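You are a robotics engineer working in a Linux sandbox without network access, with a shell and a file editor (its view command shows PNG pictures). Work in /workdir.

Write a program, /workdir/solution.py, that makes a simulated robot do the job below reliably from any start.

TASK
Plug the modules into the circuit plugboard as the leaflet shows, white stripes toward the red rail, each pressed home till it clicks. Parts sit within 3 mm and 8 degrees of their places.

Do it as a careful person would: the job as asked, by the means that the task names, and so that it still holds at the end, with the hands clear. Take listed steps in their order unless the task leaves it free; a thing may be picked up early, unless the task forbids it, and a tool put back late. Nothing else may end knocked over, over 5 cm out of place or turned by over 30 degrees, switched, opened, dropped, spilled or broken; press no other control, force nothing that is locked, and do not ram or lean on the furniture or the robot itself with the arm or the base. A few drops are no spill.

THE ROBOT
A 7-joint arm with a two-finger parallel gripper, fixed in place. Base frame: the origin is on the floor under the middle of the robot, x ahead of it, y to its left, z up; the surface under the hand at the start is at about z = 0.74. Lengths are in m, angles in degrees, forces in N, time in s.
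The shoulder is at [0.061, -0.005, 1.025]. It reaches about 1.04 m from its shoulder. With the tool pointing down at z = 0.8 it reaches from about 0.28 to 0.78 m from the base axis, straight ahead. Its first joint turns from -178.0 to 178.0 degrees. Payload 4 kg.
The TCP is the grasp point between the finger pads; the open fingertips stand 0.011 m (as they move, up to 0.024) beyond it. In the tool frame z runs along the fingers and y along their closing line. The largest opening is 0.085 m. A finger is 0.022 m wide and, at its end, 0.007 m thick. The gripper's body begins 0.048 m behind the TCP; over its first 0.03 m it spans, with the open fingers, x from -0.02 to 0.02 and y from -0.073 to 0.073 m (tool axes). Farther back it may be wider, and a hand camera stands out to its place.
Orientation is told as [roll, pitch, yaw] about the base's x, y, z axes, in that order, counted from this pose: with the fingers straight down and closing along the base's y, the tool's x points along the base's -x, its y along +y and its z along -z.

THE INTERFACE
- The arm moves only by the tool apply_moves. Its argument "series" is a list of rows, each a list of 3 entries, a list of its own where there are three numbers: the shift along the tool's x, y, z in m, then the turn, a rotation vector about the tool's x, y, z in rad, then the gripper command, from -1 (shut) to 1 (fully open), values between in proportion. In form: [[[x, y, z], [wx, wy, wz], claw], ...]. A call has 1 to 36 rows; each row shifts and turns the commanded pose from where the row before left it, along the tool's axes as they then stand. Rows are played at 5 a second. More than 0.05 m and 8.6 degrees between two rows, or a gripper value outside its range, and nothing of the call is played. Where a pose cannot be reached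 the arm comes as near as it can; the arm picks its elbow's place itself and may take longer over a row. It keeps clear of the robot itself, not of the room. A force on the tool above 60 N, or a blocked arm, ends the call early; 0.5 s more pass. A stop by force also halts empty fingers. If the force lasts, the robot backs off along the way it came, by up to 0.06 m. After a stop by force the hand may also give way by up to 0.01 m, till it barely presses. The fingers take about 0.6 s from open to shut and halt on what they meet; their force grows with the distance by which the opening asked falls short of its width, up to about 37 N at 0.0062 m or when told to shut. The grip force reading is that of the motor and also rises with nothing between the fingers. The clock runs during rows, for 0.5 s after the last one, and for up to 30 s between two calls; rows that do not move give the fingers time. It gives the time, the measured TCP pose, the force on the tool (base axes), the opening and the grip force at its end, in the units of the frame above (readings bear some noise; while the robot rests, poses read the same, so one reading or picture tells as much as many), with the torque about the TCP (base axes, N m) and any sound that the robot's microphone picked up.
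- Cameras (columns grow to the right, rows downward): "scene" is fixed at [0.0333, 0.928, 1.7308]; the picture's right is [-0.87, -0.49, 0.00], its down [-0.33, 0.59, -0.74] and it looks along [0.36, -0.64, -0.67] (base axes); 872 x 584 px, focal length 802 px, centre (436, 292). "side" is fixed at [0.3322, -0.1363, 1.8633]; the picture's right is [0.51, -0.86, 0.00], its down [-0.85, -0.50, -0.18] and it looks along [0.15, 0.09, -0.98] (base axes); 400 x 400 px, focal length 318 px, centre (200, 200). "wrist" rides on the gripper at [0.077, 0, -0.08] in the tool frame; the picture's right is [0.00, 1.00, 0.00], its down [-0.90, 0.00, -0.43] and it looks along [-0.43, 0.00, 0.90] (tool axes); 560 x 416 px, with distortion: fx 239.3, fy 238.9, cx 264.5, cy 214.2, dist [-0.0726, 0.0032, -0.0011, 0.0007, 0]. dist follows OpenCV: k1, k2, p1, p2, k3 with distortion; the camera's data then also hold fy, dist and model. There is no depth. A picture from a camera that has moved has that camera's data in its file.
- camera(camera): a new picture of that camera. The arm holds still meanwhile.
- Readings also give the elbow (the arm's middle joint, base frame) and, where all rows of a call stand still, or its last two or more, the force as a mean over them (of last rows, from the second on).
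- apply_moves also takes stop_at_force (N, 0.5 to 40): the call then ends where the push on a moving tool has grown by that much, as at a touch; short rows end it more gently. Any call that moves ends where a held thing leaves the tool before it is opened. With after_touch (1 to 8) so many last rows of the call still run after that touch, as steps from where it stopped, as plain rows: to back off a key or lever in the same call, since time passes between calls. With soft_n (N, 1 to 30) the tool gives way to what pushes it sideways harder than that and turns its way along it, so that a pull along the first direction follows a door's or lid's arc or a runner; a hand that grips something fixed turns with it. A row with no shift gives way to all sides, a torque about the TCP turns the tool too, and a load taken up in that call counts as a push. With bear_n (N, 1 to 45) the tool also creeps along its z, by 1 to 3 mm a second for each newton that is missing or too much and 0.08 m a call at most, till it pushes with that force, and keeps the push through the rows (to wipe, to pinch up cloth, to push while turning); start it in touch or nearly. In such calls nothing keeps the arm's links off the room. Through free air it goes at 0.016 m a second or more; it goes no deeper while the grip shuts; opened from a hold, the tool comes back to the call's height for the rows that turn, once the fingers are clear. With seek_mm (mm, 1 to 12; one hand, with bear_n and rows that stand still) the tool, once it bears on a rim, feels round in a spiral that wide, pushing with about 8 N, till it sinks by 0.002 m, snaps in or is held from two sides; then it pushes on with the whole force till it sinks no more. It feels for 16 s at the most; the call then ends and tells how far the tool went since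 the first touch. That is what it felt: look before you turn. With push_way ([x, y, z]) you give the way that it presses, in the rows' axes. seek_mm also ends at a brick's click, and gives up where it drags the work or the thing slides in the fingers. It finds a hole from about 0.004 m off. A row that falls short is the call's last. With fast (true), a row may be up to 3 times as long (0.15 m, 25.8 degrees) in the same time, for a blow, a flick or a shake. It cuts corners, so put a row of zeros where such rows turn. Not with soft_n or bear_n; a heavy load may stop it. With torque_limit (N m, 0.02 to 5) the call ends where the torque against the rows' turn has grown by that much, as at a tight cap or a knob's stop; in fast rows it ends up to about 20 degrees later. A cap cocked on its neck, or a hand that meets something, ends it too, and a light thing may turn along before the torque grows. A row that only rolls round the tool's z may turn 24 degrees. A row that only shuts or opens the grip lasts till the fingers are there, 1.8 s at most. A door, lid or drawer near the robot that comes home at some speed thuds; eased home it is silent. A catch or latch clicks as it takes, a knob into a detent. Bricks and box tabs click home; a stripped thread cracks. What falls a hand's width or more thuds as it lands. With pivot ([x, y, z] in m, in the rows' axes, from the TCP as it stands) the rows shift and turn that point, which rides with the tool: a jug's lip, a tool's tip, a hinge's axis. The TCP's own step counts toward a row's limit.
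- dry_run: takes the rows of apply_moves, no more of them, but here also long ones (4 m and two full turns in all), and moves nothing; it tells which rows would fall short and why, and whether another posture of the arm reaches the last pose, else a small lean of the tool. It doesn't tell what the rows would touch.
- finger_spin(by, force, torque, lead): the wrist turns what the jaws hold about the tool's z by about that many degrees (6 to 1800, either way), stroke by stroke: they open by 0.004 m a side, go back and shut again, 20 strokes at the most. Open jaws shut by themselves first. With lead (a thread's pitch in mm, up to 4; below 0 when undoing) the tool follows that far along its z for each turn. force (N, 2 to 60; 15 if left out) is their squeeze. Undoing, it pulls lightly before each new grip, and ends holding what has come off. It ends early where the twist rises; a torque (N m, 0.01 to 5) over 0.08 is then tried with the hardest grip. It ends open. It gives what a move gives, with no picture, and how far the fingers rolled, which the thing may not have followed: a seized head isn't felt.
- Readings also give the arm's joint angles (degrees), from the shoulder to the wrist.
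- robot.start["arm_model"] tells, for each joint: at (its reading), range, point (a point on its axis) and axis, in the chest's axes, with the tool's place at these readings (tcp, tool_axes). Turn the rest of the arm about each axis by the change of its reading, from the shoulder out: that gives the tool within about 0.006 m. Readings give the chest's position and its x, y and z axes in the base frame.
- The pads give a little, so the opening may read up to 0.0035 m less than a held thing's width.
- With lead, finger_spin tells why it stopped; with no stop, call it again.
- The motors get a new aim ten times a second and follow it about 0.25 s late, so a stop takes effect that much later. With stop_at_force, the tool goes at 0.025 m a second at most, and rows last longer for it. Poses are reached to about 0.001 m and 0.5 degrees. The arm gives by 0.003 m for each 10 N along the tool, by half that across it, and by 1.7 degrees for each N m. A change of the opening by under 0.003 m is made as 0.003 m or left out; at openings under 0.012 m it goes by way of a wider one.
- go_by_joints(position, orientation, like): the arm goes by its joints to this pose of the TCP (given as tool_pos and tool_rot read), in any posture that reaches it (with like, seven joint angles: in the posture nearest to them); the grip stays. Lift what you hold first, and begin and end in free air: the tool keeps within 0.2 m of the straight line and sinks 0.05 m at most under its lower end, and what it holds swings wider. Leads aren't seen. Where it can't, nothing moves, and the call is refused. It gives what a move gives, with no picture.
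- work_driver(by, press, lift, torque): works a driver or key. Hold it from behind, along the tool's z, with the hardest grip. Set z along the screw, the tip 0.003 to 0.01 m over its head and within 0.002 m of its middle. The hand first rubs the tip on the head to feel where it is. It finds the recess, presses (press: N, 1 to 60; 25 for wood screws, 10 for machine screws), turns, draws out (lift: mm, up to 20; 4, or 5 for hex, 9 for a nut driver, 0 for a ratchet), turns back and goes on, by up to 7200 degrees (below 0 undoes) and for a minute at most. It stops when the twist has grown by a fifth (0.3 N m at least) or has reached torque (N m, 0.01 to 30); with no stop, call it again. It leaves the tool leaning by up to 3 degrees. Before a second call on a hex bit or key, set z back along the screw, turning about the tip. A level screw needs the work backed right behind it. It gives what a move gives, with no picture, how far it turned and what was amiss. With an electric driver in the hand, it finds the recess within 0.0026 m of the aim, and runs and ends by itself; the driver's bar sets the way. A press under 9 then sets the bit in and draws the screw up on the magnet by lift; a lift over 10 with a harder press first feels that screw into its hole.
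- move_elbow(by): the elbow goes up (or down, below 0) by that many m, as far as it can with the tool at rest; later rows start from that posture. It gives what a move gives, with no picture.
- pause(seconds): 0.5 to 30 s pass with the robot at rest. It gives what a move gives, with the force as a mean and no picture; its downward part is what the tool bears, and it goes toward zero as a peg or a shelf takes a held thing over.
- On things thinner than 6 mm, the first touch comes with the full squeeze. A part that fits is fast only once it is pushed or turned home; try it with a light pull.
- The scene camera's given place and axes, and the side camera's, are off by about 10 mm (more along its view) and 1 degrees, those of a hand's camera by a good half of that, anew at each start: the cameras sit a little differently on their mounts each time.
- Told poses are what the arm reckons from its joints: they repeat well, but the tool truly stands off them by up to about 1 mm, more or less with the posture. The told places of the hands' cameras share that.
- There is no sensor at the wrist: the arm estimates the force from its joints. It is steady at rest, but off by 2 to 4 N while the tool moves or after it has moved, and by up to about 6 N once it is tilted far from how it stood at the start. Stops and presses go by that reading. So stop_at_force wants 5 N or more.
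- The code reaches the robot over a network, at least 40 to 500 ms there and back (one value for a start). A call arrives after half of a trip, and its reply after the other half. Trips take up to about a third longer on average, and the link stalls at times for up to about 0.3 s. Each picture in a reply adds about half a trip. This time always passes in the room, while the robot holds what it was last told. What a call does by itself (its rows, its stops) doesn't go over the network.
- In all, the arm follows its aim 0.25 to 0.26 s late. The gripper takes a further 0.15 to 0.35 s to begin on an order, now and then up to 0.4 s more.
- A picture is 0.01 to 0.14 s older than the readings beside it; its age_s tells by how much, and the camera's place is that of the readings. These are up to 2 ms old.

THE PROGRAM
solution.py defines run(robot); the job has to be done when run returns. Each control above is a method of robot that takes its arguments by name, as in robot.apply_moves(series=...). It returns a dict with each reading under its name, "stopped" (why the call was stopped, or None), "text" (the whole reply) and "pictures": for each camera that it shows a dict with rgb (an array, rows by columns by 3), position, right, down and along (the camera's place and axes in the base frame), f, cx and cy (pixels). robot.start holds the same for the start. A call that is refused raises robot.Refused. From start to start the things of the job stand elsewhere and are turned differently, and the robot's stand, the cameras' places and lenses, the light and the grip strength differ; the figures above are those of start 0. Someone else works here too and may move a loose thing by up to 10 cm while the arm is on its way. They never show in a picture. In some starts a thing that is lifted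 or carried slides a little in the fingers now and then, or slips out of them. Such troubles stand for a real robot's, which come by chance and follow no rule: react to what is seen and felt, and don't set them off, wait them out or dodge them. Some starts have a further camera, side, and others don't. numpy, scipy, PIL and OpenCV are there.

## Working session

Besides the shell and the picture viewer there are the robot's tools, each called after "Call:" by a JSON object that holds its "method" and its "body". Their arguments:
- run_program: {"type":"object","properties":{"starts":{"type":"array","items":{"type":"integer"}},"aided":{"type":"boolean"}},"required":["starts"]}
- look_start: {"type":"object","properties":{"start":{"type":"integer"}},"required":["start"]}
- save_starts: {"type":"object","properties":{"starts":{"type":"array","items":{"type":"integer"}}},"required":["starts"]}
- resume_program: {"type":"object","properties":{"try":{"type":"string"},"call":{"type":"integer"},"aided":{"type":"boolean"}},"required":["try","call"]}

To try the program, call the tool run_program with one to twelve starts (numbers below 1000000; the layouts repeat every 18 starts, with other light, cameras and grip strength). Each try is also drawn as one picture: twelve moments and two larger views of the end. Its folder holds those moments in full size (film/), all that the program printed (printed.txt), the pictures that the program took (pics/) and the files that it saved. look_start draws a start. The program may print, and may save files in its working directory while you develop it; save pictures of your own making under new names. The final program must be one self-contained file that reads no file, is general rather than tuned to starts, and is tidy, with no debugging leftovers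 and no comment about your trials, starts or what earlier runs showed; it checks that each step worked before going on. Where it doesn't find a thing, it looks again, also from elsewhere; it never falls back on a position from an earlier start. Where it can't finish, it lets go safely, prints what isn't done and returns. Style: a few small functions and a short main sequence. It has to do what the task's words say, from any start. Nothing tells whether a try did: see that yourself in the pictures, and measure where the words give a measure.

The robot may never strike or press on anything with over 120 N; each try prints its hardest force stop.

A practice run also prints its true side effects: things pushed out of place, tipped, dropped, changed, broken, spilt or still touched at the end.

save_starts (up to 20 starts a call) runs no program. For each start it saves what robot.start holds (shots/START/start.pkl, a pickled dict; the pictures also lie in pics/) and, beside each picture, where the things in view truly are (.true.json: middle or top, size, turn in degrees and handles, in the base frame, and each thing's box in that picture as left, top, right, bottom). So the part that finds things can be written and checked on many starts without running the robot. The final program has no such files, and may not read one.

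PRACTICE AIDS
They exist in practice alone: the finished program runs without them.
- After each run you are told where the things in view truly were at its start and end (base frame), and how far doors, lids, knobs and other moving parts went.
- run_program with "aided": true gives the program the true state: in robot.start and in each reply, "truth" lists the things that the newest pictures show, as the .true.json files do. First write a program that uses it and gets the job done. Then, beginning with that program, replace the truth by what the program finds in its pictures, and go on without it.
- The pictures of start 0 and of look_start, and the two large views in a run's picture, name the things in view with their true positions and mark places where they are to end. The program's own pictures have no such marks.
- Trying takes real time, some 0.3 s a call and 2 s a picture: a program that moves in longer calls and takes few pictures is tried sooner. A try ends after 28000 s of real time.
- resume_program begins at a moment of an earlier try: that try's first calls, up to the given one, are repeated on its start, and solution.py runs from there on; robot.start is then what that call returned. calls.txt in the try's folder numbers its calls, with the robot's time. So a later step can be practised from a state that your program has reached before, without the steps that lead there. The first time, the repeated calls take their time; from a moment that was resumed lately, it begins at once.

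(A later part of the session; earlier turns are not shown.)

```bash
cd /workdir && cat src/p7_look.py src/p8_act.py devlog.py
```

```text
# ---------------------------------------------------------------- what the robot knows of the table

PRESENT = 36
UNSEEN_BOXES = TABLE_BOXES + Boxes.spanning((0.15, 1.3, -1, 1, TABLE_Z, 0.82), (0.8, 1.3, -1, 1, TABLE_Z, 1.02))


@dataclass(eq=False)
class Module:
    kind: str
    frame: np.ndarray
    hold: Grips = None
    clicked: bool = False

    @property
    def place(self):
        return self.frame[:3, 3]

    def load(self):
        """Its boxes in the frame of the tool that holds it."""
        return module_boxes(self.kind).at(np.linalg.inv(self.hold.poses))


class Bench:
    """The arm, the camera's mount, and where the board, the fixtures and the modules are believed to be."""

    def __init__(self, robot):
        self.arm, self.mount, self.surveys = Arm(robot), np.eye(4), 0
        self.board = self.white = None
        self.fixtures, self.holes, self.loose, self.plugged = UNSEEN_BOXES, np.zeros((0, 4, 4)), [], 0

    def slot(self, step):
        return self.board @ slot_in_board(*CIRCUIT[step][1:])

    def solids(self):
        return self.fixtures if self.board is None else self.fixtures + BOARD_BOXES.at(self.board)

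    def obstacles(self, besides=None):
        boxes = [module_boxes(CIRCUIT[step][0]).at(self.slot(step)) for step in range(self.plugged)]
        boxes += [module_boxes(module.kind).at(module.frame) for module in self.loose if module is not besides]
        return sum(boxes, self.solids())

    def look(self):
        picture = self.arm.call("camera", camera="wrist")["pictures"]["wrist"]
        return View(picture, self.arm.tool, self.arm.state["finger_gap"], self.mount)

    def look_from(self, tools):
        """A list with the view from the first of the tool poses that can be reached; empty if none can."""
        for tool in tools:
            if self.arm.travel(tool, self.obstacles()):
                return [self.look()]
        return []

    def patches(self, views, kind, place, besides=None):
        obstacles = self.obstacles(besides).near(place, 0.15)
        return [Patch(view, place, kind, self.white, obstacles) for view in views]

    def plan(self, module):
        """The ways to bring a module to the next slot."""
        obstacles = self.obstacles(module)
        free = [hole for hole in self.holes if clearance(shifted(hole, UP * 0.004)[None], Boxes(pose()[None], BODY[None]), obstacles) > 0.002]
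        stops, rests = [np.array([*frames, *free]) for frames in resting_places(self.board, obstacles)]
        return Plan(self.arm, self.slot(self.plugged) @ same_turns(module.kind), stops, rests, obstacles)


def overlook(bench, x, y, pitch):
    """A view from high above the table, from as near to x, y as the arm can go."""
    tools = [pitched_pose((x - back, y, 0.96 - 0.0012 * pitch), 180, pitch) for back in np.arange(0, 0.25, 0.04)]
    return bench.look_from([tool for tool in tools if bench.arm.reaches(tool)])


def find_board(bench):
    """Finds the empty board by its sockets and calibrates the camera on them."""
    views = []
    for y, (x, pitch) in itertools.product((0.06, -0.1, 0.22), ((0.66, 25), (0.52, 0))):
        views += overlook(bench, x, y, pitch)
        board = guess_board(views)
        if board is not None and len(views) > 1:
            break
    else:
        raise Setback("the board isn't found")
    x, y = min(board[0, 3], 0.62), board[1, 3]
    for place, yaw, pitch in (((x, y - 0.06, 0.91), 90, 30), ((x - 0.05, y + 0.08, 0.92), 100, -12), ((x, y + 0.06, 0.91), 270, 30)):
        views += bench.look_from([pitched_pose(place, yaw, pitch)])
    board, mount, matches = adjust_board(views, board, np.eye(4))
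    if matches < 50:
        raise Setback("the camera isn't calibrated")
    bench.board, bench.mount, bench.white = board, mount, board_white(views, board)
    return views


def best_views(views, place):
    """The three views that show a place most steeply, closely and wholly."""
    around = place + grid((-0.015, 0.015), (-0.015, 0.015), [0])
    merits = [unit(view.eye - place)[2] ** 2 / np.linalg.norm(view.eye - place)
              * sample(view.unhidden(), view.pixels(around)).mean() ** 2 for view in views]
    return [views[k] for k in np.argsort(merits)[::-1][:3] if merits[k] > 0]


def find_modules(bench, views):
    """The modules that aren't plugged in yet, as far as the views show them."""
    bench.loose, wanted, found = [], [kind for kind, _, _ in CIRCUIT[bench.plugged:]], []
    taken = [bench.slot(step)[:3, 3] for step in range(bench.plugged)]
    for kind, spots in spot_modules(views, bench.white, bench.board).items():
        places = [place for _, place in spots if all(np.linalg.norm(place - other) > 0.022 for other in taken)]
        for place in places[:wanted.count(kind) + 3 if kind in wanted else 0]:
            patches = bench.patches(best_views(views, place), kind, place)
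            if patches:
                frame = fit_module(patches, kind, place, bench.solids())[0][0]
                found.append((evidence(patches, kind, frame), Module(kind, frame)))
    for sureness, module in sorted(found, key=lambda pair: -pair[0]):
        if sureness > PRESENT and module.kind in wanted and all(np.linalg.norm(module.place - other) > 0.016 for other in taken):
            wanted.remove(module.kind)
            taken.append(module.place)
            bench.loose.append(module)


def survey(bench):
    """Looks over the whole table, each time from slightly other places, and takes stock."""
    bench.arm.opening = FULL_OPENING
    calibration = find_board(bench) if bench.board is None else []
    dx, dy = [(0, 0), (0.04, 0.05), (-0.04, -0.03)][bench.surveys % 3]
    bench.surveys += 1
    lanes = bench.board[1, 3] + np.clip(np.linspace(-0.38, 0.38, 5) + dy, -0.41, 0.41)
    views = [view for x, pitch, ys in ((0.52, 0, lanes), (0.66, 25, lanes[::-1])) for y in ys
             for view in overlook(bench, x + dx, y, pitch)]
    if calibration:
        bench.board, bench.mount, _ = adjust_board(views + calibration, bench.board, bench.mount, (0.005, 0.002))
    else:
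        bench.board = adjust_board(views, bench.board)[0]
    trays, bench.fixtures = find_fixtures(views, bench.white, bench.board, find_table_edges(views, bench.white, bench.board))
    bench.holes = find_holes(views, trays)
    find_modules(bench, views)


def measure(bench, module):
    """Looks at a module from close by till its pose is beyond doubt; forgets it if it isn't there."""
    views, sure = [], False
    for _ in range(4):
        views += bench.look_from(next_viewpoints(bench.arm, module.place, bench.obstacles(module), views))
        if len(views) < 2:
            continue
        patches = bench.patches(views, module.kind, module.place, module)
        frames, scores = fit_module(patches, module.kind, module.place, bench.solids())
        sure = min(evidence(patches, module.kind, frames[0]), 2 * evidence(patches[-1:], module.kind, frames[0])) > PRESENT
        if not sure and len(views) > 2:
            break
        if sure:
            module.frame = frames[0]
            rivals = apart(frames[:, None], frames[0] @ same_turns(module.kind))[1].min(1) > 25
            if scores[0] - scores[rivals].max(initial=0) > 30:
                break
    if not sure:
        bench.loose.remove(module)
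        raise Setback(f"the {module.kind} isn't where it was")
    bench.board = adjust_board(views, bench.board, slacks=(0.005, 0.002))[0]


def measure_in_hand(bench, module):
    """Corrects the hold on a module by a picture: it can have slid along the pads and turned between them."""
    view = bench.look()
    expected = view.tool @ np.linalg.inv(module.hold.poses)
    hand = finger_boxes(module.hold.widths + 0.001).at(view.tool)
    patch = Patch(view, expected[:3, 3], module.kind, bench.white, hand, in_hand=True)
    closing = abs(module.hold.poses[:3, 1]).round()

    def scorer(blur):
        def score(frames):
            distance, angle = apart(frames, expected)
            return patch.score(frames, sketch(module.kind), blur) - 6 * np.log1p((distance / 0.002) ** 2 + (angle / 5) ** 2)
        return score

    frames = np.repeat(expected[None], 6, 0)
    frames, _ = climb(scorer(0.001), frames, 0.005 * (1 - closing), 0.2 * closing, 8)
    frames, scores = climb(scorer(0.0005), np.concatenate([expected[None], frames]), 0.0012 * (1 - closing), 0.05 * closing, 10)
    module.frame = frames[scores.argmax()]
    module.hold = rated_grips((np.linalg.inv(module.frame) @ view.tool)[None])[0]
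    bench.board = adjust_board([view], bench.board, slacks=(0.005, 0.002))[0]


# ---------------------------------------------------------------- handling a module

def roomiest_opening(tool, width, obstacles):
    """The opening that shares the room best between the module and what stands beside it."""
    rooms = np.array([SIDE_ROOM, 0.004, 0.0055, 0.007])
    gaps = np.array([clearance(tool[None], finger_boxes(width + 2 * room), obstacles)[0] for room in rooms])
    fits = gaps >= np.minimum(rooms - 0.001, gaps[0] - 0.0002)
    return width + 2 * rooms[fits].max()


def go(bench, goal, obstacles, load=Boxes()):
    if not bench.arm.travel(goal, obstacles, load):
        raise Setback("there is no clear way")


def take(bench, module, grip):
    """Grips a module, if a last look shows it still in its place, and lifts it."""
    arm, tool = bench.arm, module.frame @ grip.poses
    arm.opening = roomiest_opening(tool, grip.widths, bench.obstacles(module))
    go(bench, shifted(tool, HOVER * way_out(tool)), bench.obstacles())
    patches = bench.patches([bench.look()], module.kind, module.place, module)
    if patches[0].seen[76:116, 76:116].mean() > 0.7 and evidence(patches, module.kind, module.frame) < PRESENT / 2:
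        raise Setback(f"the {module.kind} has moved")
    arm.slide(tool, step=0.005, stop_at_force=8)
    if apart(arm.tool, tool)[0] > 0.0035:
        raise Setback("the fingers met something")
    module.hold, module.clicked = grip, False
    if not -0.008 < arm.grip() - grip.widths < 0.003:
        let_go(bench, module)
        raise Setback(f"the fingers missed the {module.kind}")
    if not arm.slide(shifted(arm.aim, UP * HOVER), step=0.008):
        raise Setback(f"the {module.kind} didn't come up")


def let_go(bench, module):
    """Opens the fingers and draws them off the module."""
    arm = bench.arm
    module.frame = arm.tool @ np.linalg.inv(module.hold.poses)
    arm.open(roomiest_opening(arm.tool, module.hold.widths, bench.obstacles(module)))
    module.hold = None
    arm.slide(shifted(arm.aim, HOVER * way_out(arm.aim)), step=0.01)


def lower(arm, tool, quick, beyond):
    """Goes down towards a tool pose, by feel from a height over it on; returns how far above it the tool ends."""
    arm.slide(shifted(tool, UP * quick), step=0.005, stop_at_force=12)
    arm.slide(shifted(tool, -UP * beyond), step=0.002, stop_at_force=6)
    return arm.tool[2, 3] - tool[2, 3]


def push(arm, **options):
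    """Presses straight down with the tool at rest; tells whether something clicked."""
    arm.sounds.clear()
    arm.rest(3, push_way=(arm.aim[:3, :3].T @ -UP).tolist(), **options)
    arm.aim[:3, 3] = arm.tool[:3, 3]
    return any("snap" in sound or "click" in sound for sound in arm.sounds)


def insert(bench, module, goal, force):
    """Feels the pins of the held module into a pair of holes and pushes; tells whether they went in."""
    arm = bench.arm
    height = lower(arm, goal @ module.hold.poses, PIN_LENGTH + 0.005, 0)
    if force > 20 or height > 0.003:
        module.clicked = push(arm, bear_n=force, seek_mm=4)
    if module.clicked:
        return True
    measure_in_hand(bench, module)
    return module.frame[2, 3] - goal[2, 3] < PIN_LENGTH / 2


def put(bench, module, plan, goal):
    """Brings the held module to its goal, or to another one if it has slid too far for that, and lets go."""
    arm = bench.arm
    for _ in range(4):
        go(bench, shifted(goal @ module.hold.poses, UP * HOVER), bench.obstacles(module), module.load())
        if not upright(goal):
            lower(arm, goal @ module.hold.poses, 0.008, 0.002)
            return let_go(bench, module)
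        measure_in_hand(bench, module)
        if grip_costs(arm, shifted(goal, UP * 0.004), module.hold[None], plan.obstacles)[0] > 12:
            goal = plan.choose(module.hold[None], np.zeros(1))[1]
            continue
        in_board = goal[2, 3] > BOARD_TOP + BODY[2] / 2
        if in_board:
            goal = min(bench.slot(bench.plugged) @ same_turns(module.kind), key=lambda slot: apart(slot, goal)[1])
        if insert(bench, module, goal, 35 if in_board else 10):
            return let_go(bench, module)
        arm.slide(shifted(arm.aim, UP * 0.02))
    raise Setback(f"the {module.kind} doesn't find its holes")


def press_home(bench, module):
    """Presses on a module's top with the fingertips, either side of the part there."""
    arm, slot = bench.arm, bench.slot(bench.plugged)
    arm.opening = 0.013
    tips = module.place + UP * (BODY[2] + fingertip(arm.opening))
    yaw = np.degrees(np.arctan2(slot[1, 0], slot[0, 0]))
    tools = [pitched_pose(tips, yaw + side, pitch) for pitch in (0, 10, -10, 20, -20) for side in (90, -90)]
    tools = [shifted(tool, (tool[:3, 2] + UP) * -fingertip(arm.opening)) for tool in tools]
    if not any(arm.travel(shifted(tool, UP * 0.02), bench.obstacles()) for tool in tools if arm.reaches(tool)):
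        raise Setback("there is no way to press")
    arm.slide(shifted(arm.aim, -UP * 0.024), step=0.004, stop_at_force=6)
    module.clicked = push(arm, bear_n=45)
    arm.slide(shifted(arm.aim, UP * HOVER))


def put_away(bench, module):
    """Frees the hand after a setback: lays down what it still holds, and lifts the fingers clear."""
    arm = bench.arm
    if module is not None and module.hold is not None:
        if arm.state["finger_gap"] > 0.012:
            arm.slide(shifted(arm.aim, UP * 0.02))
            obstacles = bench.obstacles(module)
            stops = resting_places(bench.board, obstacles)[0]
            costs = [grip_costs(arm, stop, module.hold[None], obstacles)[0] for stop in stops]
            for stop in stops[np.argsort(costs)[:6]]:
                if arm.travel(shifted(stop @ module.hold.poses, UP * HOVER), obstacles, module.load()):
                    break
            arm.slide(shifted(arm.aim, UP * (TABLE_Z - arm.aim[2, 3])), step=0.005, stop_at_force=6)
        let_go(bench, module)
    else:
        arm.slide(shifted(arm.aim, 0.02 * way_out(arm.aim)))


# ---------------------------------------------------------------- the job

def plug_in(bench, module):
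    """Works a module into the next slot, in as many grips as it takes, and checks that it is home."""
    presses = 0
    for _ in range(9):
        measure(bench, module)
        slots = bench.slot(bench.plugged) @ same_turns(module.kind)
        offset = module.place - slots[0, :3, 3]
        if np.linalg.norm(offset[:2]) < 0.004 and offset[2] < PIN_LENGTH - 0.002 and apart(slots, module.frame)[1].min() < 12:
            if offset[2] < 0.002 and (module.clicked or presses):
                return
            press_home(bench, module)
            presses += 1
        else:
            plan = bench.plan(module)
            grip, goal, rest = plan.choose(all_grips(), grip_costs(bench.arm, module.frame, all_grips(), plan.obstacles))
            take(bench, module, grip)
            put(bench, module, plan, goal)
    raise Setback(f"the {module.kind} doesn't get home")


def next_module(bench):
    """A module of the kind that the next step needs, the most upright first."""
    kind = CIRCUIT[bench.plugged][0]
    if not any(module.kind == kind for module in bench.loose):
        survey(bench)
    modules = [module for module in bench.loose if module.kind == kind]
    if not modules:
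        raise Setback(f"no {kind} is to be seen")
    return max(modules, key=lambda module: module.frame[2, 2])


def run(robot):
    bench, setbacks = Bench(robot), 0
    while bench.plugged < len(CIRCUIT) and setbacks < 8:
        module = None
        try:
            module = next_module(bench)
            plug_in(bench, module)
            bench.loose.remove(module)
            bench.plugged, setbacks = bench.plugged + 1, 0
        except Setback as setback:
            print(f"Step {bench.plugged + 1}: {setback}; trying again.")
            setbacks += 1
            put_away(bench, module)
    bench.arm.opening = FULL_OPENING
    bench.arm.travel(pitched_pose((0.45, bench.arm.aim[1, 3] / 2, 1.0), 180, 0), bench.obstacles())
    for kind, column, row in CIRCUIT[bench.plugged:]:
        print(f"Not done: the {kind} in column {column + 1}, row {row + 1}.")


# ======== development harness
import pickle, time, traceback
np.set_printoptions(suppress=True, precision=4, linewidth=200)
_LOG = open('log.txt', 'w'); _EV = []; _S = dict(n=0, pics=0, truth=[], t=0)
def _log(*a): print(*a, file=_LOG, flush=True)
_call = Arm.call
def _logged_call(self, control, **kw):
    _S['n'] += 1
    try: r = _call(self, control, **kw)
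    except Exception as e:
        _log('   !!', _S['n'], control, repr(e)[:300]); raise
    if control == 'camera':
        _S['pics'] += 1; _S['truth'] = r.get('truth', [])
        p = {k: v for k, v in r['pictures']['wrist'].items() if k != 'rgb'}
        _EV.append(('pic', _S['n'], _S['pics'], p, self.tool, self.state['finger_gap'], _S['truth']))
    elif control == 'dry_run':
        if 'would fall short' in r: _log('   ', _S['n'], 'dry', str(r['would fall short'])[:100])
    else:
        _S['t'] = r['time_s']
        o = {k: v for k, v in kw.items() if k not in ('series', 'push_way')}
        if o or r['stopped'] or r.get('heard') or self.shut or len(kw['series']) < 3:
            _log('   ', _S['n'], f"t{r['time_s']:.0f}", len(kw['series']), o, np.round(r['tool_pos'], 4), 'F', r['ft_force'], 'gap', r['finger_gap'], r['grip_force'],
                 (r['stopped'] or '')[:110], r.get('heard') or '', r.get('the tool went since the first touch', ''))
    return r
Arm.call = _logged_call
def _vs_truth(m):
    T = [t for t in _S['truth'] if t['name'] == m.kind + ' module']
    F = m.frame; top = 0.010 if m.kind.endswith('lamp') else 0.003 if m.kind == 'link' else 0.004
    c = F[:3, 3] + F[:3, 2] * (top - 0.014) / 2; tilt = np.degrees(np.arccos(np.clip(F[2, 2], -1, 1))); yaw = np.degrees(np.arctan2(F[1, 0], F[0, 0]))
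    s = f'{F[:3, 3].round(4)} yaw {yaw:.0f} tilt {tilt:.0f}'
    if T:
        t = min(T, key=lambda t: np.linalg.norm(c - t['centre'])); k = 360 if striped(m.kind) else 180
        s += f" ERR {((c - t['centre']) * 1000).round(1)} {(yaw - t['yaw'] + k / 2) % k - k / 2:.0f} {tilt - t['tilt']:.0f}"
    return s
def _wrap(name, before=None, after=None):
    f = globals()[name]
    def g(*a, **k):
        n0, p0, t0 = _S['n'], _S['pics'], time.process_time()
        pre = before(*a, **k) if before else None
        if isinstance(pre, str): _log(f'{name} call {n0}', pre)
        try: r = f(*a, **k)
        except Setback as e:
            _log(f'  SETBACK in {name}: {e}'); raise
        if after: _log(f'{name} calls {n0}-{_S["n"]} pics {p0 + 1}-{_S["pics"]} cpu {time.process_time() - t0:.1f}', after(r, pre, *a, **k))
        return r
    globals()[name] = g
def _lean(T): return f'L{np.degrees(np.arccos(min(1, -T[2, 2]))):.0f}'
def _note(tag, b, m, *more):
    _EV.append((tag, _S['n'], _S['pics'], m.kind, m.frame.copy(), None if m.hold is None else m.hold.poses.copy(), b.board.copy(), b.mount, b.white, *more))
_ev = evidence; _EVS = []
def evidence(p, k, f):
    e = _ev(p, k, f); _EVS.append(round(float(e))); return e
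def _evs():
    s = str(_EVS[-6:]); _EVS.clear(); return s
def _after_survey(r, pre, b):
    _EVS.clear(); _EV.append(('survey', _S['n'], _S['pics'], b.board, b.mount, b.white, b.fixtures.frames, b.fixtures.halves, b.holes, [(m.kind, m.frame) for m in b.loose]))
    return f'board {b.board[:3, 3]} {np.degrees(np.arctan2(b.board[1, 0], b.board[0, 0])):.1f} mount {b.mount[:3, 3]} boxes {len(b.fixtures.frames)} holes {len(b.holes) // 2} modules {len(b.loose)}/{14 - b.plugged}'
def _after_hand(r, pre, b, m):
    _note('hand', b, m, pre[0]); d = np.linalg.inv(pre[0]) @ np.eye(4); e = np.linalg.inv(m.hold.poses)
    return f'slid {((e[:3, 3] - d[:3, 3]) * 1000).round(1)} {apart(d, e)[1]:.1f} board moved {((b.board[:3, 3] - pre[1][:3, 3]) * 1000).round(1)} {_vs_truth(m)}'
_wrap('survey', None, _after_survey)
_wrap('measure', None, lambda r, pre, b, m: (_note('measure', b, m), f'{m.kind} {_vs_truth(m)} ev {_evs()} off slot {((m.place - b.slot(b.plugged)[:3, 3]) * 1000).round(1)}')[1])
_wrap('measure_in_hand', lambda b, m: (m.hold.poses.copy(), b.board.copy()), _after_hand)
_wrap('take', lambda b, m, g: (_note('take', b, m, g.poses), f'w{g.widths:.3f} flaw {g.flaws:.1f} {_lean(m.frame @ g.poses)} at {(m.frame @ g.poses)[:3, 3]}')[1], lambda *a: 'ev ' + _evs())
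_wrap('put', lambda b, m, p, g: f'goal {g[:3, 3]} tilt {np.degrees(np.arccos(min(1, g[2, 2]))):.0f} {_lean(g @ m.hold.poses)} tool {(g @ m.hold.poses)[:3, 3]} cost {p.cost:.1f}')
_wrap('plug_in', lambda b, m: f'======== step {b.plugged + 1} {m.kind} t={_S["t"]:.0f}')
_wrap('press_home', lambda b, m: 'PRESS')
_wrap('put_away', lambda b, m: 'PUT AWAY')
_run = run
def run(robot):
    try: _run(robot)
    except Exception:
        _log(traceback.format_exc()); print(traceback.format_exc()[-400:])
    _log('end', _S['n'], 'calls', _S['pics'], 'pics', _S['t'], 's, cpu', round(time.process_time()))
    pickle.dump(_EV, open('events.pkl', 'wb'))
```

```bash
cd /workdir && cat src/p6_plan.py src/p5_fit.py
```

```text
# ---------------------------------------------------------------- choosing grips

SIDE_ROOM, HOVER = 0.0025, 0.035
REGRIP_COST, FIRM_HOLD = 5.0, 3.0


def module_boxes(kind):
    """The body, the pins and the part on top."""
    length, height = (0.0045, 0.020) if kind.endswith("lamp") else (0.013, 0.0146)
    return Boxes.spanning(np.outer(BODY, (-1, 1)).ravel(), (-0.002, 0.002, -0.0115, 0.0115, -BODY[2] - PIN_LENGTH, 0),
                          (-0.004, 0.004, -length, length, 0, height))


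@dataclass
class Grips:
    """Tool poses in a module's frame, the widths gripped, and how poor a hold each gives."""
    poses: np.ndarray
    widths: np.ndarray
    flaws: np.ndarray

    def __getitem__(self, which):
        return Grips(self.poses[which], self.widths[which], self.flaws[which])


def rated_grips(poses):
    """Judges grips by how much of each pad bears on the module, how centrally, and how squarely."""
    closing, ticks = poses[:, :3, 1], grid(*[np.linspace(-0.9, 0.9, 10)] * 2)
    by_ends = np.int32(abs(closing[:, 1]) > abs(closing[:, 0]))
    normal, across = np.eye(3)[by_ends, None], np.eye(3)[1 - by_ends, None]
    widths, flaws = np.round(2 * abs(closing) @ BODY / 0.002) * 0.002, 0
    face = (ticks[:, :1] * across + ticks[:, 1:] * UP) * BODY
    for side in (-1, 1):
        x, _, z = carry(np.linalg.inv(poses), face + side * normal * BODY).T
        padded = (ramp(abs(x), 0.012, 0.010) * ramp(z - fingertip(widths), 0.001, -0.001)).T + 1e-6
        area = padded.mean(1) * 4 * BODY[2] * (across[:, 0] @ BODY)
        off_centre = np.linalg.norm((face * padded[..., None]).sum(1), axis=1) / padded.sum(1)
        flaws = np.maximum(flaws, (0.00018 / area) ** 2 + (off_centre / 0.009) ** 2)
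    skew = np.degrees(np.arccos(np.minimum(abs(closing).max(1), 1)))
    return Grips(poses, widths, flaws + np.where(skew > 0.1, FIRM_HOLD + skew / 4, 0))


@functools.cache
def square_grips():
    """Grips across the sides or the ends, from all round, at several depths and offsets (mm)."""
    options = grid((0, 1), (-1, 1), np.radians(range(0, 360, 10)), (-7.5, -6, -4, -2, 0, 2, 4, 7), (-8, -3, 0, 3, 8))
    axis, side, angle, depth, offset = options.T[..., None]
    closing, across = side * np.eye(3)[np.int32(axis[:, 0])], np.eye(3)[1 - np.int32(axis[:, 0])]
    fingers = np.sin(angle) * across - np.cos(angle) * UP
    broad, tips = np.cross(closing, fingers), fingertip(2 * abs(closing) @ BODY)[:, None]
    grips = rated_grips(pose(np.stack([broad, closing, fingers], -1), (depth / 1000 - tips) * fingers + offset / 1000 * broad))
    return grips[grips.flaws < 14]


@functools.cache
def all_grips():
    """The square grips and many skewed ones, which reach into tight or far places."""
    random, square = np.random.default_rng(0), square_grips()
    poses = square.poses[random.choice(np.nonzero(square.flaws < 4)[0], 40000)]
    steps = random.normal(size=(2, len(poses), 3))
    poses = pose(turn(steps[0] * 0.15)) @ poses @ pose(position=steps[1] * (0.003, 0, 0.002))
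    parts = [square] + [rated_grips(part) for part in np.split(poses, 10)]
    grips = Grips(*[np.concatenate(column) for column in zip(*[(part.poses, part.widths, part.flaws) for part in parts])])
    return grips[grips.flaws < 20]


def way_out(tools):
    """The direction in which open fingers leave a module: as nearly upward as the pads allow."""
    closing = tools[..., :3, 1]
    return unit(UP - closing * closing[..., 2:])


def grip_costs(arm, frame, grips, obstacles):
    """For each grip on a module at a pose: how awkward it is to have the hand there (infinite: it can't be)."""
    tools = frame @ grips.poses
    lean = np.degrees(np.arccos(np.clip(-tools[:, 2, 2], -1, 1)))
    usable, costs = (lean < 63) & (abs(tools[:, 2, 1]) < 0.72), np.full(len(tools), np.inf)
    for rise in (0, HOVER):
        usable[usable] = arm.reaches(shifted(tools[usable], rise * way_out(tools[usable])))
    close = obstacles.near(frame[:3, 3], 0.14)
    for width in np.unique(grips.widths[usable]):
        which, opened = np.nonzero(usable & (grips.widths == width))[0], finger_boxes(width + 2 * SIDE_ROOM)
        gaps = clearance(tools[which], opened + finger_boxes(width), close, 0.008)
        for rise in (0.4 * HOVER, HOVER):
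            slanting = (gaps > -0.002) & (abs(tools[which, 2, 1]) > 0.15)
            above = shifted(tools[which[slanting]], rise * way_out(tools[which[slanting]]))
            gaps[slanting] = np.minimum(gaps[slanting], clearance(above, opened, close, 0.008))
        which, gaps = which[gaps > -0.002], gaps[gaps > -0.002]
        room = clearance(tools[which], HAND_BODY, obstacles.near(frame[:3, 3], 0.42))
        cost = (lean[which] / 45) ** 2 + 8 * np.exp(-gaps / 0.0012) + 10 * np.exp(-np.maximum(room, 0) / 0.006)
        costs[which] = np.where(room > 0.005, cost, np.inf)
    return costs


def resting_places(board, obstacles):
    """Poses in which to let go of a module on a clear spot before the board, and those in which it then rests.

    It is laid on a side, stood on an end, or tipped from upside down far enough to fall on its side.
    """
    spots = grid((0.44, 0.41, 0.38), board[1, 3] + np.arange(-0.3, 0.31, 0.05), [TABLE_Z + 0.004])
    room = np.minimum(-obstacles.depths(spots)[1:].max(0), 0.12)
    spot = spots[np.argmax(room - 0.1 * np.linalg.norm(spots - board[:3, 3], axis=1))] * (1, 1, 0)
    rests = [(0, 90, 0), (0, -90, 0), (90, 0, 0), (-90, 0, 0)]
    tips = turn(np.radians([rests + [(0, 122, 0), (0, -122, 0)], rests + rests[:2]]))
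    rotations = (turn(np.outer(np.radians(range(0, 360, 30)), UP))[:, None] @ tips[:, None]).reshape(2, -1, 3, 3)
    return pose(rotations, spot + (TABLE_Z + abs(rotations[..., 2, :]) @ BODY)[..., None] * UP)


def upright(frame):
    return frame[2, 2] > 0.99


class Plan:
    """The cheapest way on from a grip: to the slot, or to a stop (table or tray holes) that offers a better grip."""

    def __init__(self, arm, slots, stops, rests, obstacles):
        self.arm, self.slots, self.stops, self.rests, self.obstacles = arm, slots, stops, rests, obstacles

    def placing(self, frames, grips):
        """For each pose and grip, the cost of leaving the module there. Pins need a firm hold."""
        firmness = np.where(grips.flaws < FIRM_HOLD, grips.flaws, np.inf)
        return np.array([grip_costs(self.arm, frame, grips, self.obstacles) + (firmness if upright(frame) else 0)
                         for frame in frames])

    def stop_values(self):
        """For each stop, the cost of all that follows it."""
        grips = square_grips()
        taking = np.array([grip_costs(self.arm, frame, grips, self.obstacles) for frame in self.rests]) + grips.flaws
        stopping, onward = self.placing(self.stops, grips), self.placing(self.slots, grips).min(0)
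        for _ in range(3):
            values = REGRIP_COST + (taking + onward).min(1)
            onward = np.minimum(onward, (stopping + values[:, None]).min(0))
        return values

    def choose(self, grips, taking):
        """The best grip, given the cost of taking each; the pose to bring the module to, and where it will rest."""
        best = np.argsort(taking + grips.flaws)[:min(np.isfinite(taking).sum(), 2500)]
        grips, taking = grips[best], (taking + grips.flaws)[best]
        costs = taking + self.placing(self.slots, grips)
        if costs.min(initial=np.inf) > taking.min(initial=np.inf) + REGRIP_COST + 2:
            costs = np.vstack([costs, taking + self.placing(self.stops, grips) + self.stop_values[:, None]])
        if not np.isfinite(costs).any():
            raise Setback("no grip leads to the slot")
        goal, grip = np.unravel_index(costs.argmin(), costs.shape)
        self.cost = costs.min()
        return grips[grip], np.concatenate([self.slots, self.stops])[goal], np.concatenate([self.slots, self.rests])[goal]


# ---------------------------------------------------------------- measuring a module

# A body's redness and blueness, their spreads along and across the hue, and its range of brightness.
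COLOURS = {
    "link": (0.05, 0.01, 0.15, 0.05, -4.0, -1.2), "fuse": (0.01, 0.0, 0.05, 0.025, -0.08, 1.0),
    "beige resistor": (0.145, -0.235, 0.055, 0.02, -0.35, 0.3), "blue resistor": (-0.29, 0.45, 0.15, 0.1, -1.2, 0.3),
    "diode": (0.3, 0.42, 0.14, 0.08, -1.3, 0.3), "red lamp": (0.85, -0.08, 0.2, 0.08, -1.0, 0.3),
    "yellow lamp": (0.17, -0.82, 0.2, 0.05, -0.7, 0.4), "green lamp": (-0.5, -0.41, 0.18, 0.09, -1.3, 0.3),
    "orange lamp": (0.56, -0.56, 0.13, 0.05, -0.6, 0.4),
}
STRIPE_COLOUR = (0.02, -0.02, 0.12, 0.08, -0.4, 1.0)
STRIPE_SPAN, ROUNDING = (0.0108, 0.0162), 0.0002
TOP_PARTS = {"link": (0.012, 0.0013), "fuse": (0.011, 0.0028), "resistor": (0.008, 0.0031), "diode": (0.0055, 0.002)}
PATCH_CELL, PATCH_SIZE = 0.0005, 192
ALIKE_TURNS = pose(turn(np.outer(np.arange(4) * np.pi / 2, (0, 1, 0)))[:, None] @ turn([0 * UP, np.pi * UP])).reshape(8, 4, 4)


def striped(kind):
    return kind == "diode" or kind.endswith("lamp")


def same_turns(kind):
    """The turns that leave a module as it was."""
    return ALIKE_TURNS[:1 if striped(kind) else 2]


def likeness(shade, colour, shadow=0.0):
    """From 0 to 1: how well each pixel's tones match a colour that may lie in so deep a shadow."""
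    red, blue, along, across, darkest, lightest = colour
    x, y = unit(np.float32([red, blue]) if np.hypot(red, blue) > 0.1 else np.float32([1, -1]))
    red, blue, light = shade[..., 0] - red, shade[..., 1] - blue, shade[..., 2]
    off = (((red * x + blue * y) / along) ** 2 + ((blue * x - red * y) / across) ** 2
           + ((light - np.clip(light, darkest - shadow, lightest)) / 0.12) ** 2)
    return 1 / (1 + (off / 4) ** 2)


@dataclass
class Sketch:
    """What a module shows, as samples of lines (point, step, sideways offset) and of faces (point, area vector)."""
    lines: np.ndarray
    faces: np.ndarray
    white: np.ndarray


def line_samples(a, b, radius=0.0):
    """Samples of an edge, or of both outlines of a rod."""
    count = max(1, round(np.linalg.norm(np.subtract(b, a)) / (0.003 if radius else 0.0055)))
    step = np.subtract(b, a) / count
    return [[*(a + step * (k + 0.5)), *step, offset] for k in range(count) for offset in {-radius, radius}]


def detail_lines(kind):
    """The pins, the part on top and the borders of the stripe."""
    rods = [((0, y, -0.011), (0, y, -0.022), 0.0018) for y in (-PIN_PITCH / 2, PIN_PITCH / 2)]
    if kind.endswith("lamp"):
        rods.append(((0, 0, 0.011), (0, 0, 0.017), 0.0045))
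    else:
        half, radius = TOP_PARTS[kind.split()[-1]]
        rods.append(((0, -half, 0.0115), (0, half, 0.0115), radius))
    if kind.endswith("resistor"):
        rods += [((-0.002, y, 0.014), (0.002, y, 0.014), 0.0009) for y in (-0.0039, 0, 0.0039)]
        rods += [((0, side * 0.009, 0.0115), (0, side * 0.014, 0.0115), 0.0007) for side in (-1, 1)]
    if striped(kind):
        for y in STRIPE_SPAN:
            bends = [(-BODY[0], y, -0.002), (-BODY[0], y, BODY[2]), (BODY[0], y, BODY[2]), (BODY[0], y, -0.002)]
            rods += [(a, b, 0.0) for a, b in zip(bends, bends[1:])]
    return [row for rod in rods for row in line_samples(*rod)]


@functools.cache
def sketch(kind=None):
    """The sketch of a kind of module, or of the bare body."""
    corners = grid(*[(-1, 1)] * 3) * (BODY - ROUNDING)
    lines = [row for a, b in itertools.combinations(corners, 2) if (a != b).sum() == 1 for row in line_samples(a, b)]
    counts, faces = np.array([3, 7, 3] if kind else [2, 4, 2]), []
    for axis, side in itertools.product(range(3), (-1, 1)):
        ticks = [[side] if k == axis else (np.arange(n) + 0.5) * 2 / n - 1 for k, n in enumerate(counts)]
        area = np.prod(np.delete(2 * BODY / counts, axis))
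        faces += [[*point, *(np.eye(3)[axis] * side * area)] for point in grid(*ticks) * BODY]
    faces = np.array(faces)
    white = bool(kind and striped(kind)) & (faces[:, 1] > 0.01) & (faces[:, 2] > -0.002) & (faces[:, 4] == 0)
    faces[white, 1] = (faces[white, 1] + 2 * np.mean(STRIPE_SPAN)) / 3
    return Sketch(np.float32(lines + (detail_lines(kind) if kind else [])), np.float32(faces), white)


class Patch:
    """The part of a view around a point, redrawn as if the camera had aimed at it, with what a fit reads."""

    def __init__(self, view, target, kind, white, obstacles, in_hand=False):
        self.eye, self.distance = view.eye, np.linalg.norm(target - view.eye)
        along = unit(target - view.eye)
        right = unit(np.cross(view.frame[:3, 1], along))
        self.axes = np.column_stack([right, np.cross(along, right), along])
        ticks = (np.arange(PATCH_SIZE) - PATCH_SIZE / 2) * PATCH_CELL
        plane = target + ticks[None, :, None] * self.axes[:, 0] + ticks[:, None, None] * self.axes[:, 1]
        shade = sample(tones(view, white), view.pixels(plane))
        fronts = plane[::4, ::4] + (view.eye - plane[::4, ::4]) * 0.012 / self.distance
        free = np.float32(~obstacles.pierced(view.eye, fronts.reshape(-1, 3))).reshape(fronts.shape[:2])
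        unhidden = np.ones(view.rgb.shape[:2], np.float32) if in_hand else view.unhidden()
        self.seen = (sample(unhidden, view.pixels(plane)) > 0.99) * cv2.resize(free, shade.shape[:2])
        dx, dy = [cv2.Sobel(shade * np.float32([2, 2, 1]), -1, *order, scale=1 / 8) for order in ((1, 0), (0, 1))]
        energy = cv2.GaussianBlur((dx * dx + dy * dy).sum(2), (0, 0), 3) + 0.012 ** 2
        grain = np.dstack([(dy * dy - dx * dx).sum(2), -2 * (dx * dy).sum(2)]) / energy[..., None]
        body, stripe = likeness(shade, COLOURS[kind]), likeness(shade, STRIPE_COLOUR)
        foreign = 1 - likeness(shade, COLOURS[kind], shadow=0.7)
        self.maps = np.dstack([grain / 2, 0.65 * body - 0.35 * foreign, stripe - body]) * self.seen[..., None]
        self.maps, self.blurred = np.float32(self.maps), {}

    def project(self, frames, points):
        local = (points @ np.float32(np.swapaxes(frames[:, :3, :3], 1, 2) @ self.axes)
                 + np.float32((frames[:, None, :3, 3] - self.eye) @ self.axes))
        return (local[..., 0] + 1j * local[..., 1]) * (np.float32(self.distance / PATCH_CELL) / local[..., 2])

    def read(self, places, blur):
        if blur not in self.blurred:
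            gain = np.float32([max(1, blur / 0.0009)] * 2 + [1, 1])
            self.blurred[blur] = cv2.GaussianBlur(self.maps, (0, 0), blur / PATCH_CELL) * gain
        return sample(self.blurred[blur], np.stack([places.real, places.imag], -1) + PATCH_SIZE / 2)

    def score(self, frames, drawing, blur):
        """How well the picture shows the sketch at each pose: about the mm of line that are confirmed."""
        lines, faces = drawing.lines, drawing.faces
        eyes = np.float32(np.einsum("nij,ni->nj", frames[:, :3, :3], self.eye - frames[:, :3, 3]))[:, None]
        way = 1 / (eyes - lines[:, :3] + 1e-12)
        middle, reach = -lines[:, :3] * way, np.float32(BODY - ROUNDING - 1e-4) * abs(way)
        enter, leave = middle - reach, middle + reach
        enter = np.maximum(np.maximum(enter[..., 0], enter[..., 1]), enter[..., 2])
        leave = np.minimum(np.minimum(leave[..., 0], leave[..., 1]), leave[..., 2])
        places = self.project(frames, lines[:, :3])
        steps = self.project(frames, lines[:, :3] + lines[:, 3:6]) - places
        length = abs(steps) + 1e-6
        heading = steps / length
        values = self.read(places + 1j * heading * lines[:, 6] / PATCH_CELL, blur)
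        heading *= heading
        along = values[..., 0] * heading.real + values[..., 1] * heading.imag - 0.15 * (lines[:, 6] != 0)
        total = (along * length * ((enter > leave) | (leave < 0))).sum(1) * PATCH_CELL * 1000
        areas = np.maximum(eyes[:, 0] @ faces[:, 3:].T - (faces[:, :3] * faces[:, 3:]).sum(1), 0) / self.distance
        values = self.read(self.project(frames, faces[:, :3]), blur)
        return total + (np.where(drawing.white, values[..., 3], values[..., 2]) * areas).sum(1) * 1.2e5


@functools.cache
def all_attitudes():
    """Rotations that cover the ways a bare body can lie, its alike turns taken as one."""
    count = np.arange(110) + 0.5
    slope, bearing = np.arccos(count / len(count)), count * np.pi * (3 - 5 ** 0.5)
    angles = [(b, s, spin) for b, s in zip(bearing, slope) for spin in np.radians(range(0, 90, 15))]
    return Rotation.from_euler("ZXZ", angles).as_matrix() @ turn([np.pi / 2, 0, 0])


def distinct(frames, scores, count, turns):
    """The best poses that differ from each other by more than one of the turns, and their scores."""
    order, kept = np.argsort(-scores), []
    while len(order) and len(kept) < count:
        kept.append(order[0])
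        distance, angle = apart(frames[order, None], frames[order[0]] @ turns)
        order = order[((distance > 0.003) | (angle > 14)).all(1)]
    return frames[kept], scores[kept]


def levelled(frames):
    """The frames, each tilted so that its steepest axis stands upright."""
    axes = frames[np.arange(len(frames)), :3, abs(frames[:, 2, :3]).argmax(1)]
    return pose(turn(np.cross(axes * np.sign(axes[:, 2:]), UP)) @ frames[:, :3, :3], frames[:, :3, 3])


def fit_module(patches, kind, target, solids):
    """Poses of a module near the target that the patches bear out, the best first, and their scores."""
    solids, probes = solids.near(target, 0.05), grid((-1, 0, 1), (-1, 1), (-1, 0, 1)) * BODY

    def scorer(drawing, blur):
        def score(frames):
            depths = solids.depths(carry(frames, probes).reshape(-1, 3)).max(0, initial=0).reshape(len(frames), -1)
            sunk = np.maximum(depths - 0.0015, 0).sum(1)
            level = np.exp((abs(frames[:, 2, :3]).max(1) - 1) / 0.0004)
            return sum(patch.score(frames, drawing, blur) - 1.5e3 * sunk + 6 * level for patch in patches)
        return score

    ticks = (-0.012, -0.006, 0, 0.006, 0.012)
    frames = pose(all_attitudes()[:, None], target + grid(ticks, ticks, (-0.008, 0, 0.008))[1::2]).reshape(-1, 4, 4)
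    frames = frames[np.argsort(-scorer(sketch(), 0.002)(frames))[:160]]
    frames, _ = distinct(*climb(scorer(sketch(), 0.0014), frames, 0.003, 0.15, 7, 12), 24, ALIKE_TURNS)
    frames, _ = distinct(*climb(scorer(sketch(), 0.0008), frames, 0.0015, 0.08, 8, 16), 5, ALIKE_TURNS)
    frames = (frames[:, None] @ ALIKE_TURNS).reshape(-1, 4, 4)
    frames, _ = distinct(*climb(scorer(sketch(kind), 0.0006), frames, 0.001, 0.07, 7, 12), 5, same_turns(kind))
    frames = np.concatenate([frames, levelled(frames[:2])])
    return distinct(*climb(scorer(sketch(kind), 0.0004), frames, 0.0006, 0.04, 14, 32), 5, same_turns(kind))


def evidence(patches, kind, frame):
    """How surely a module lies at a pose: it has to fit, and fit worse when shifted, as a mere strip would not."""
    ways = unit(frame[:3, :3].T[abs(frame[2, :3]) < 0.8] * (0.008, 0.008, 0)) * 0.008
    frames = shifted(frame, np.concatenate([[np.zeros(3)], ways, -ways]))
    scores = sum(patch.score(frames, sketch(kind), 0.0006) for patch in patches) / max(len(patches), 1)
    return min(scores[0] / 2, scores[0] - scores[1:].max()) if patches else 0


# ---------------------------------------------------------------- spotting modules

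def spot_modules(views, white, board):
    """For each kind, the places where the views show a blob of its colour, with their strengths, the best first."""
    cells = np.stack(np.broadcast_arrays(MAP_X[::2], MAP_Y[::2, None], np.reshape([0.012, 0.022, 0.031], (3, 1, 1))), -1)
    beyond = (abs((cells - board[:3, 3]) @ board[:3, :2]) - BOARD[:2] / 2).max(-1)
    aboard = beyond < 0
    cells[..., 2] += np.where(aboard, BOARD_TOP, TABLE_Z)
    total, weights = np.zeros(aboard.shape + (len(COLOURS),), np.float32), np.full(aboard.shape, 0.05, np.float32)
    for view in views:
        weight = ramp(unit(view.eye - cells)[..., 2], 0.65, 0.9)
        near = weight > 0
        pixels = view.pixels(cells[near])
        behind = view.eye + (cells[near] - view.eye) * 1.3
        weight[near] *= (sample(view.unhidden(), pixels) > 0.99) & (
            aboard[near] | ~BOARD_BOXES.at(board).grown(0.001).pierced(view.eye, behind))
        shade = sample(tones(view, white), pixels)
        total[near] += np.stack([likeness(shade, colour) for colour in COLOURS.values()], -1) * weight[near, None]
        weights += weight
    spots = {}
    for kind, charts in zip(COLOURS, np.moveaxis(total / weights[..., None], -1, 0).copy()):
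        charts[(beyond < 0.009) & ((beyond > -0.004) | (kind == "fuse"))] = 0
        blobs = np.array([cv2.GaussianBlur(cv2.medianBlur(chart, 5), (0, 0), 1.2) - cv2.GaussianBlur(chart, (0, 0), 5)
                          for chart in charts])
        peaks = (blobs == ndimage.maximum_filter(blobs, (5, 11, 11))) & (blobs > 0.1)
        spots[kind] = sorted(zip(blobs[peaks], cells[peaks]), key=lambda spot: -spot[0])
    return spots
```

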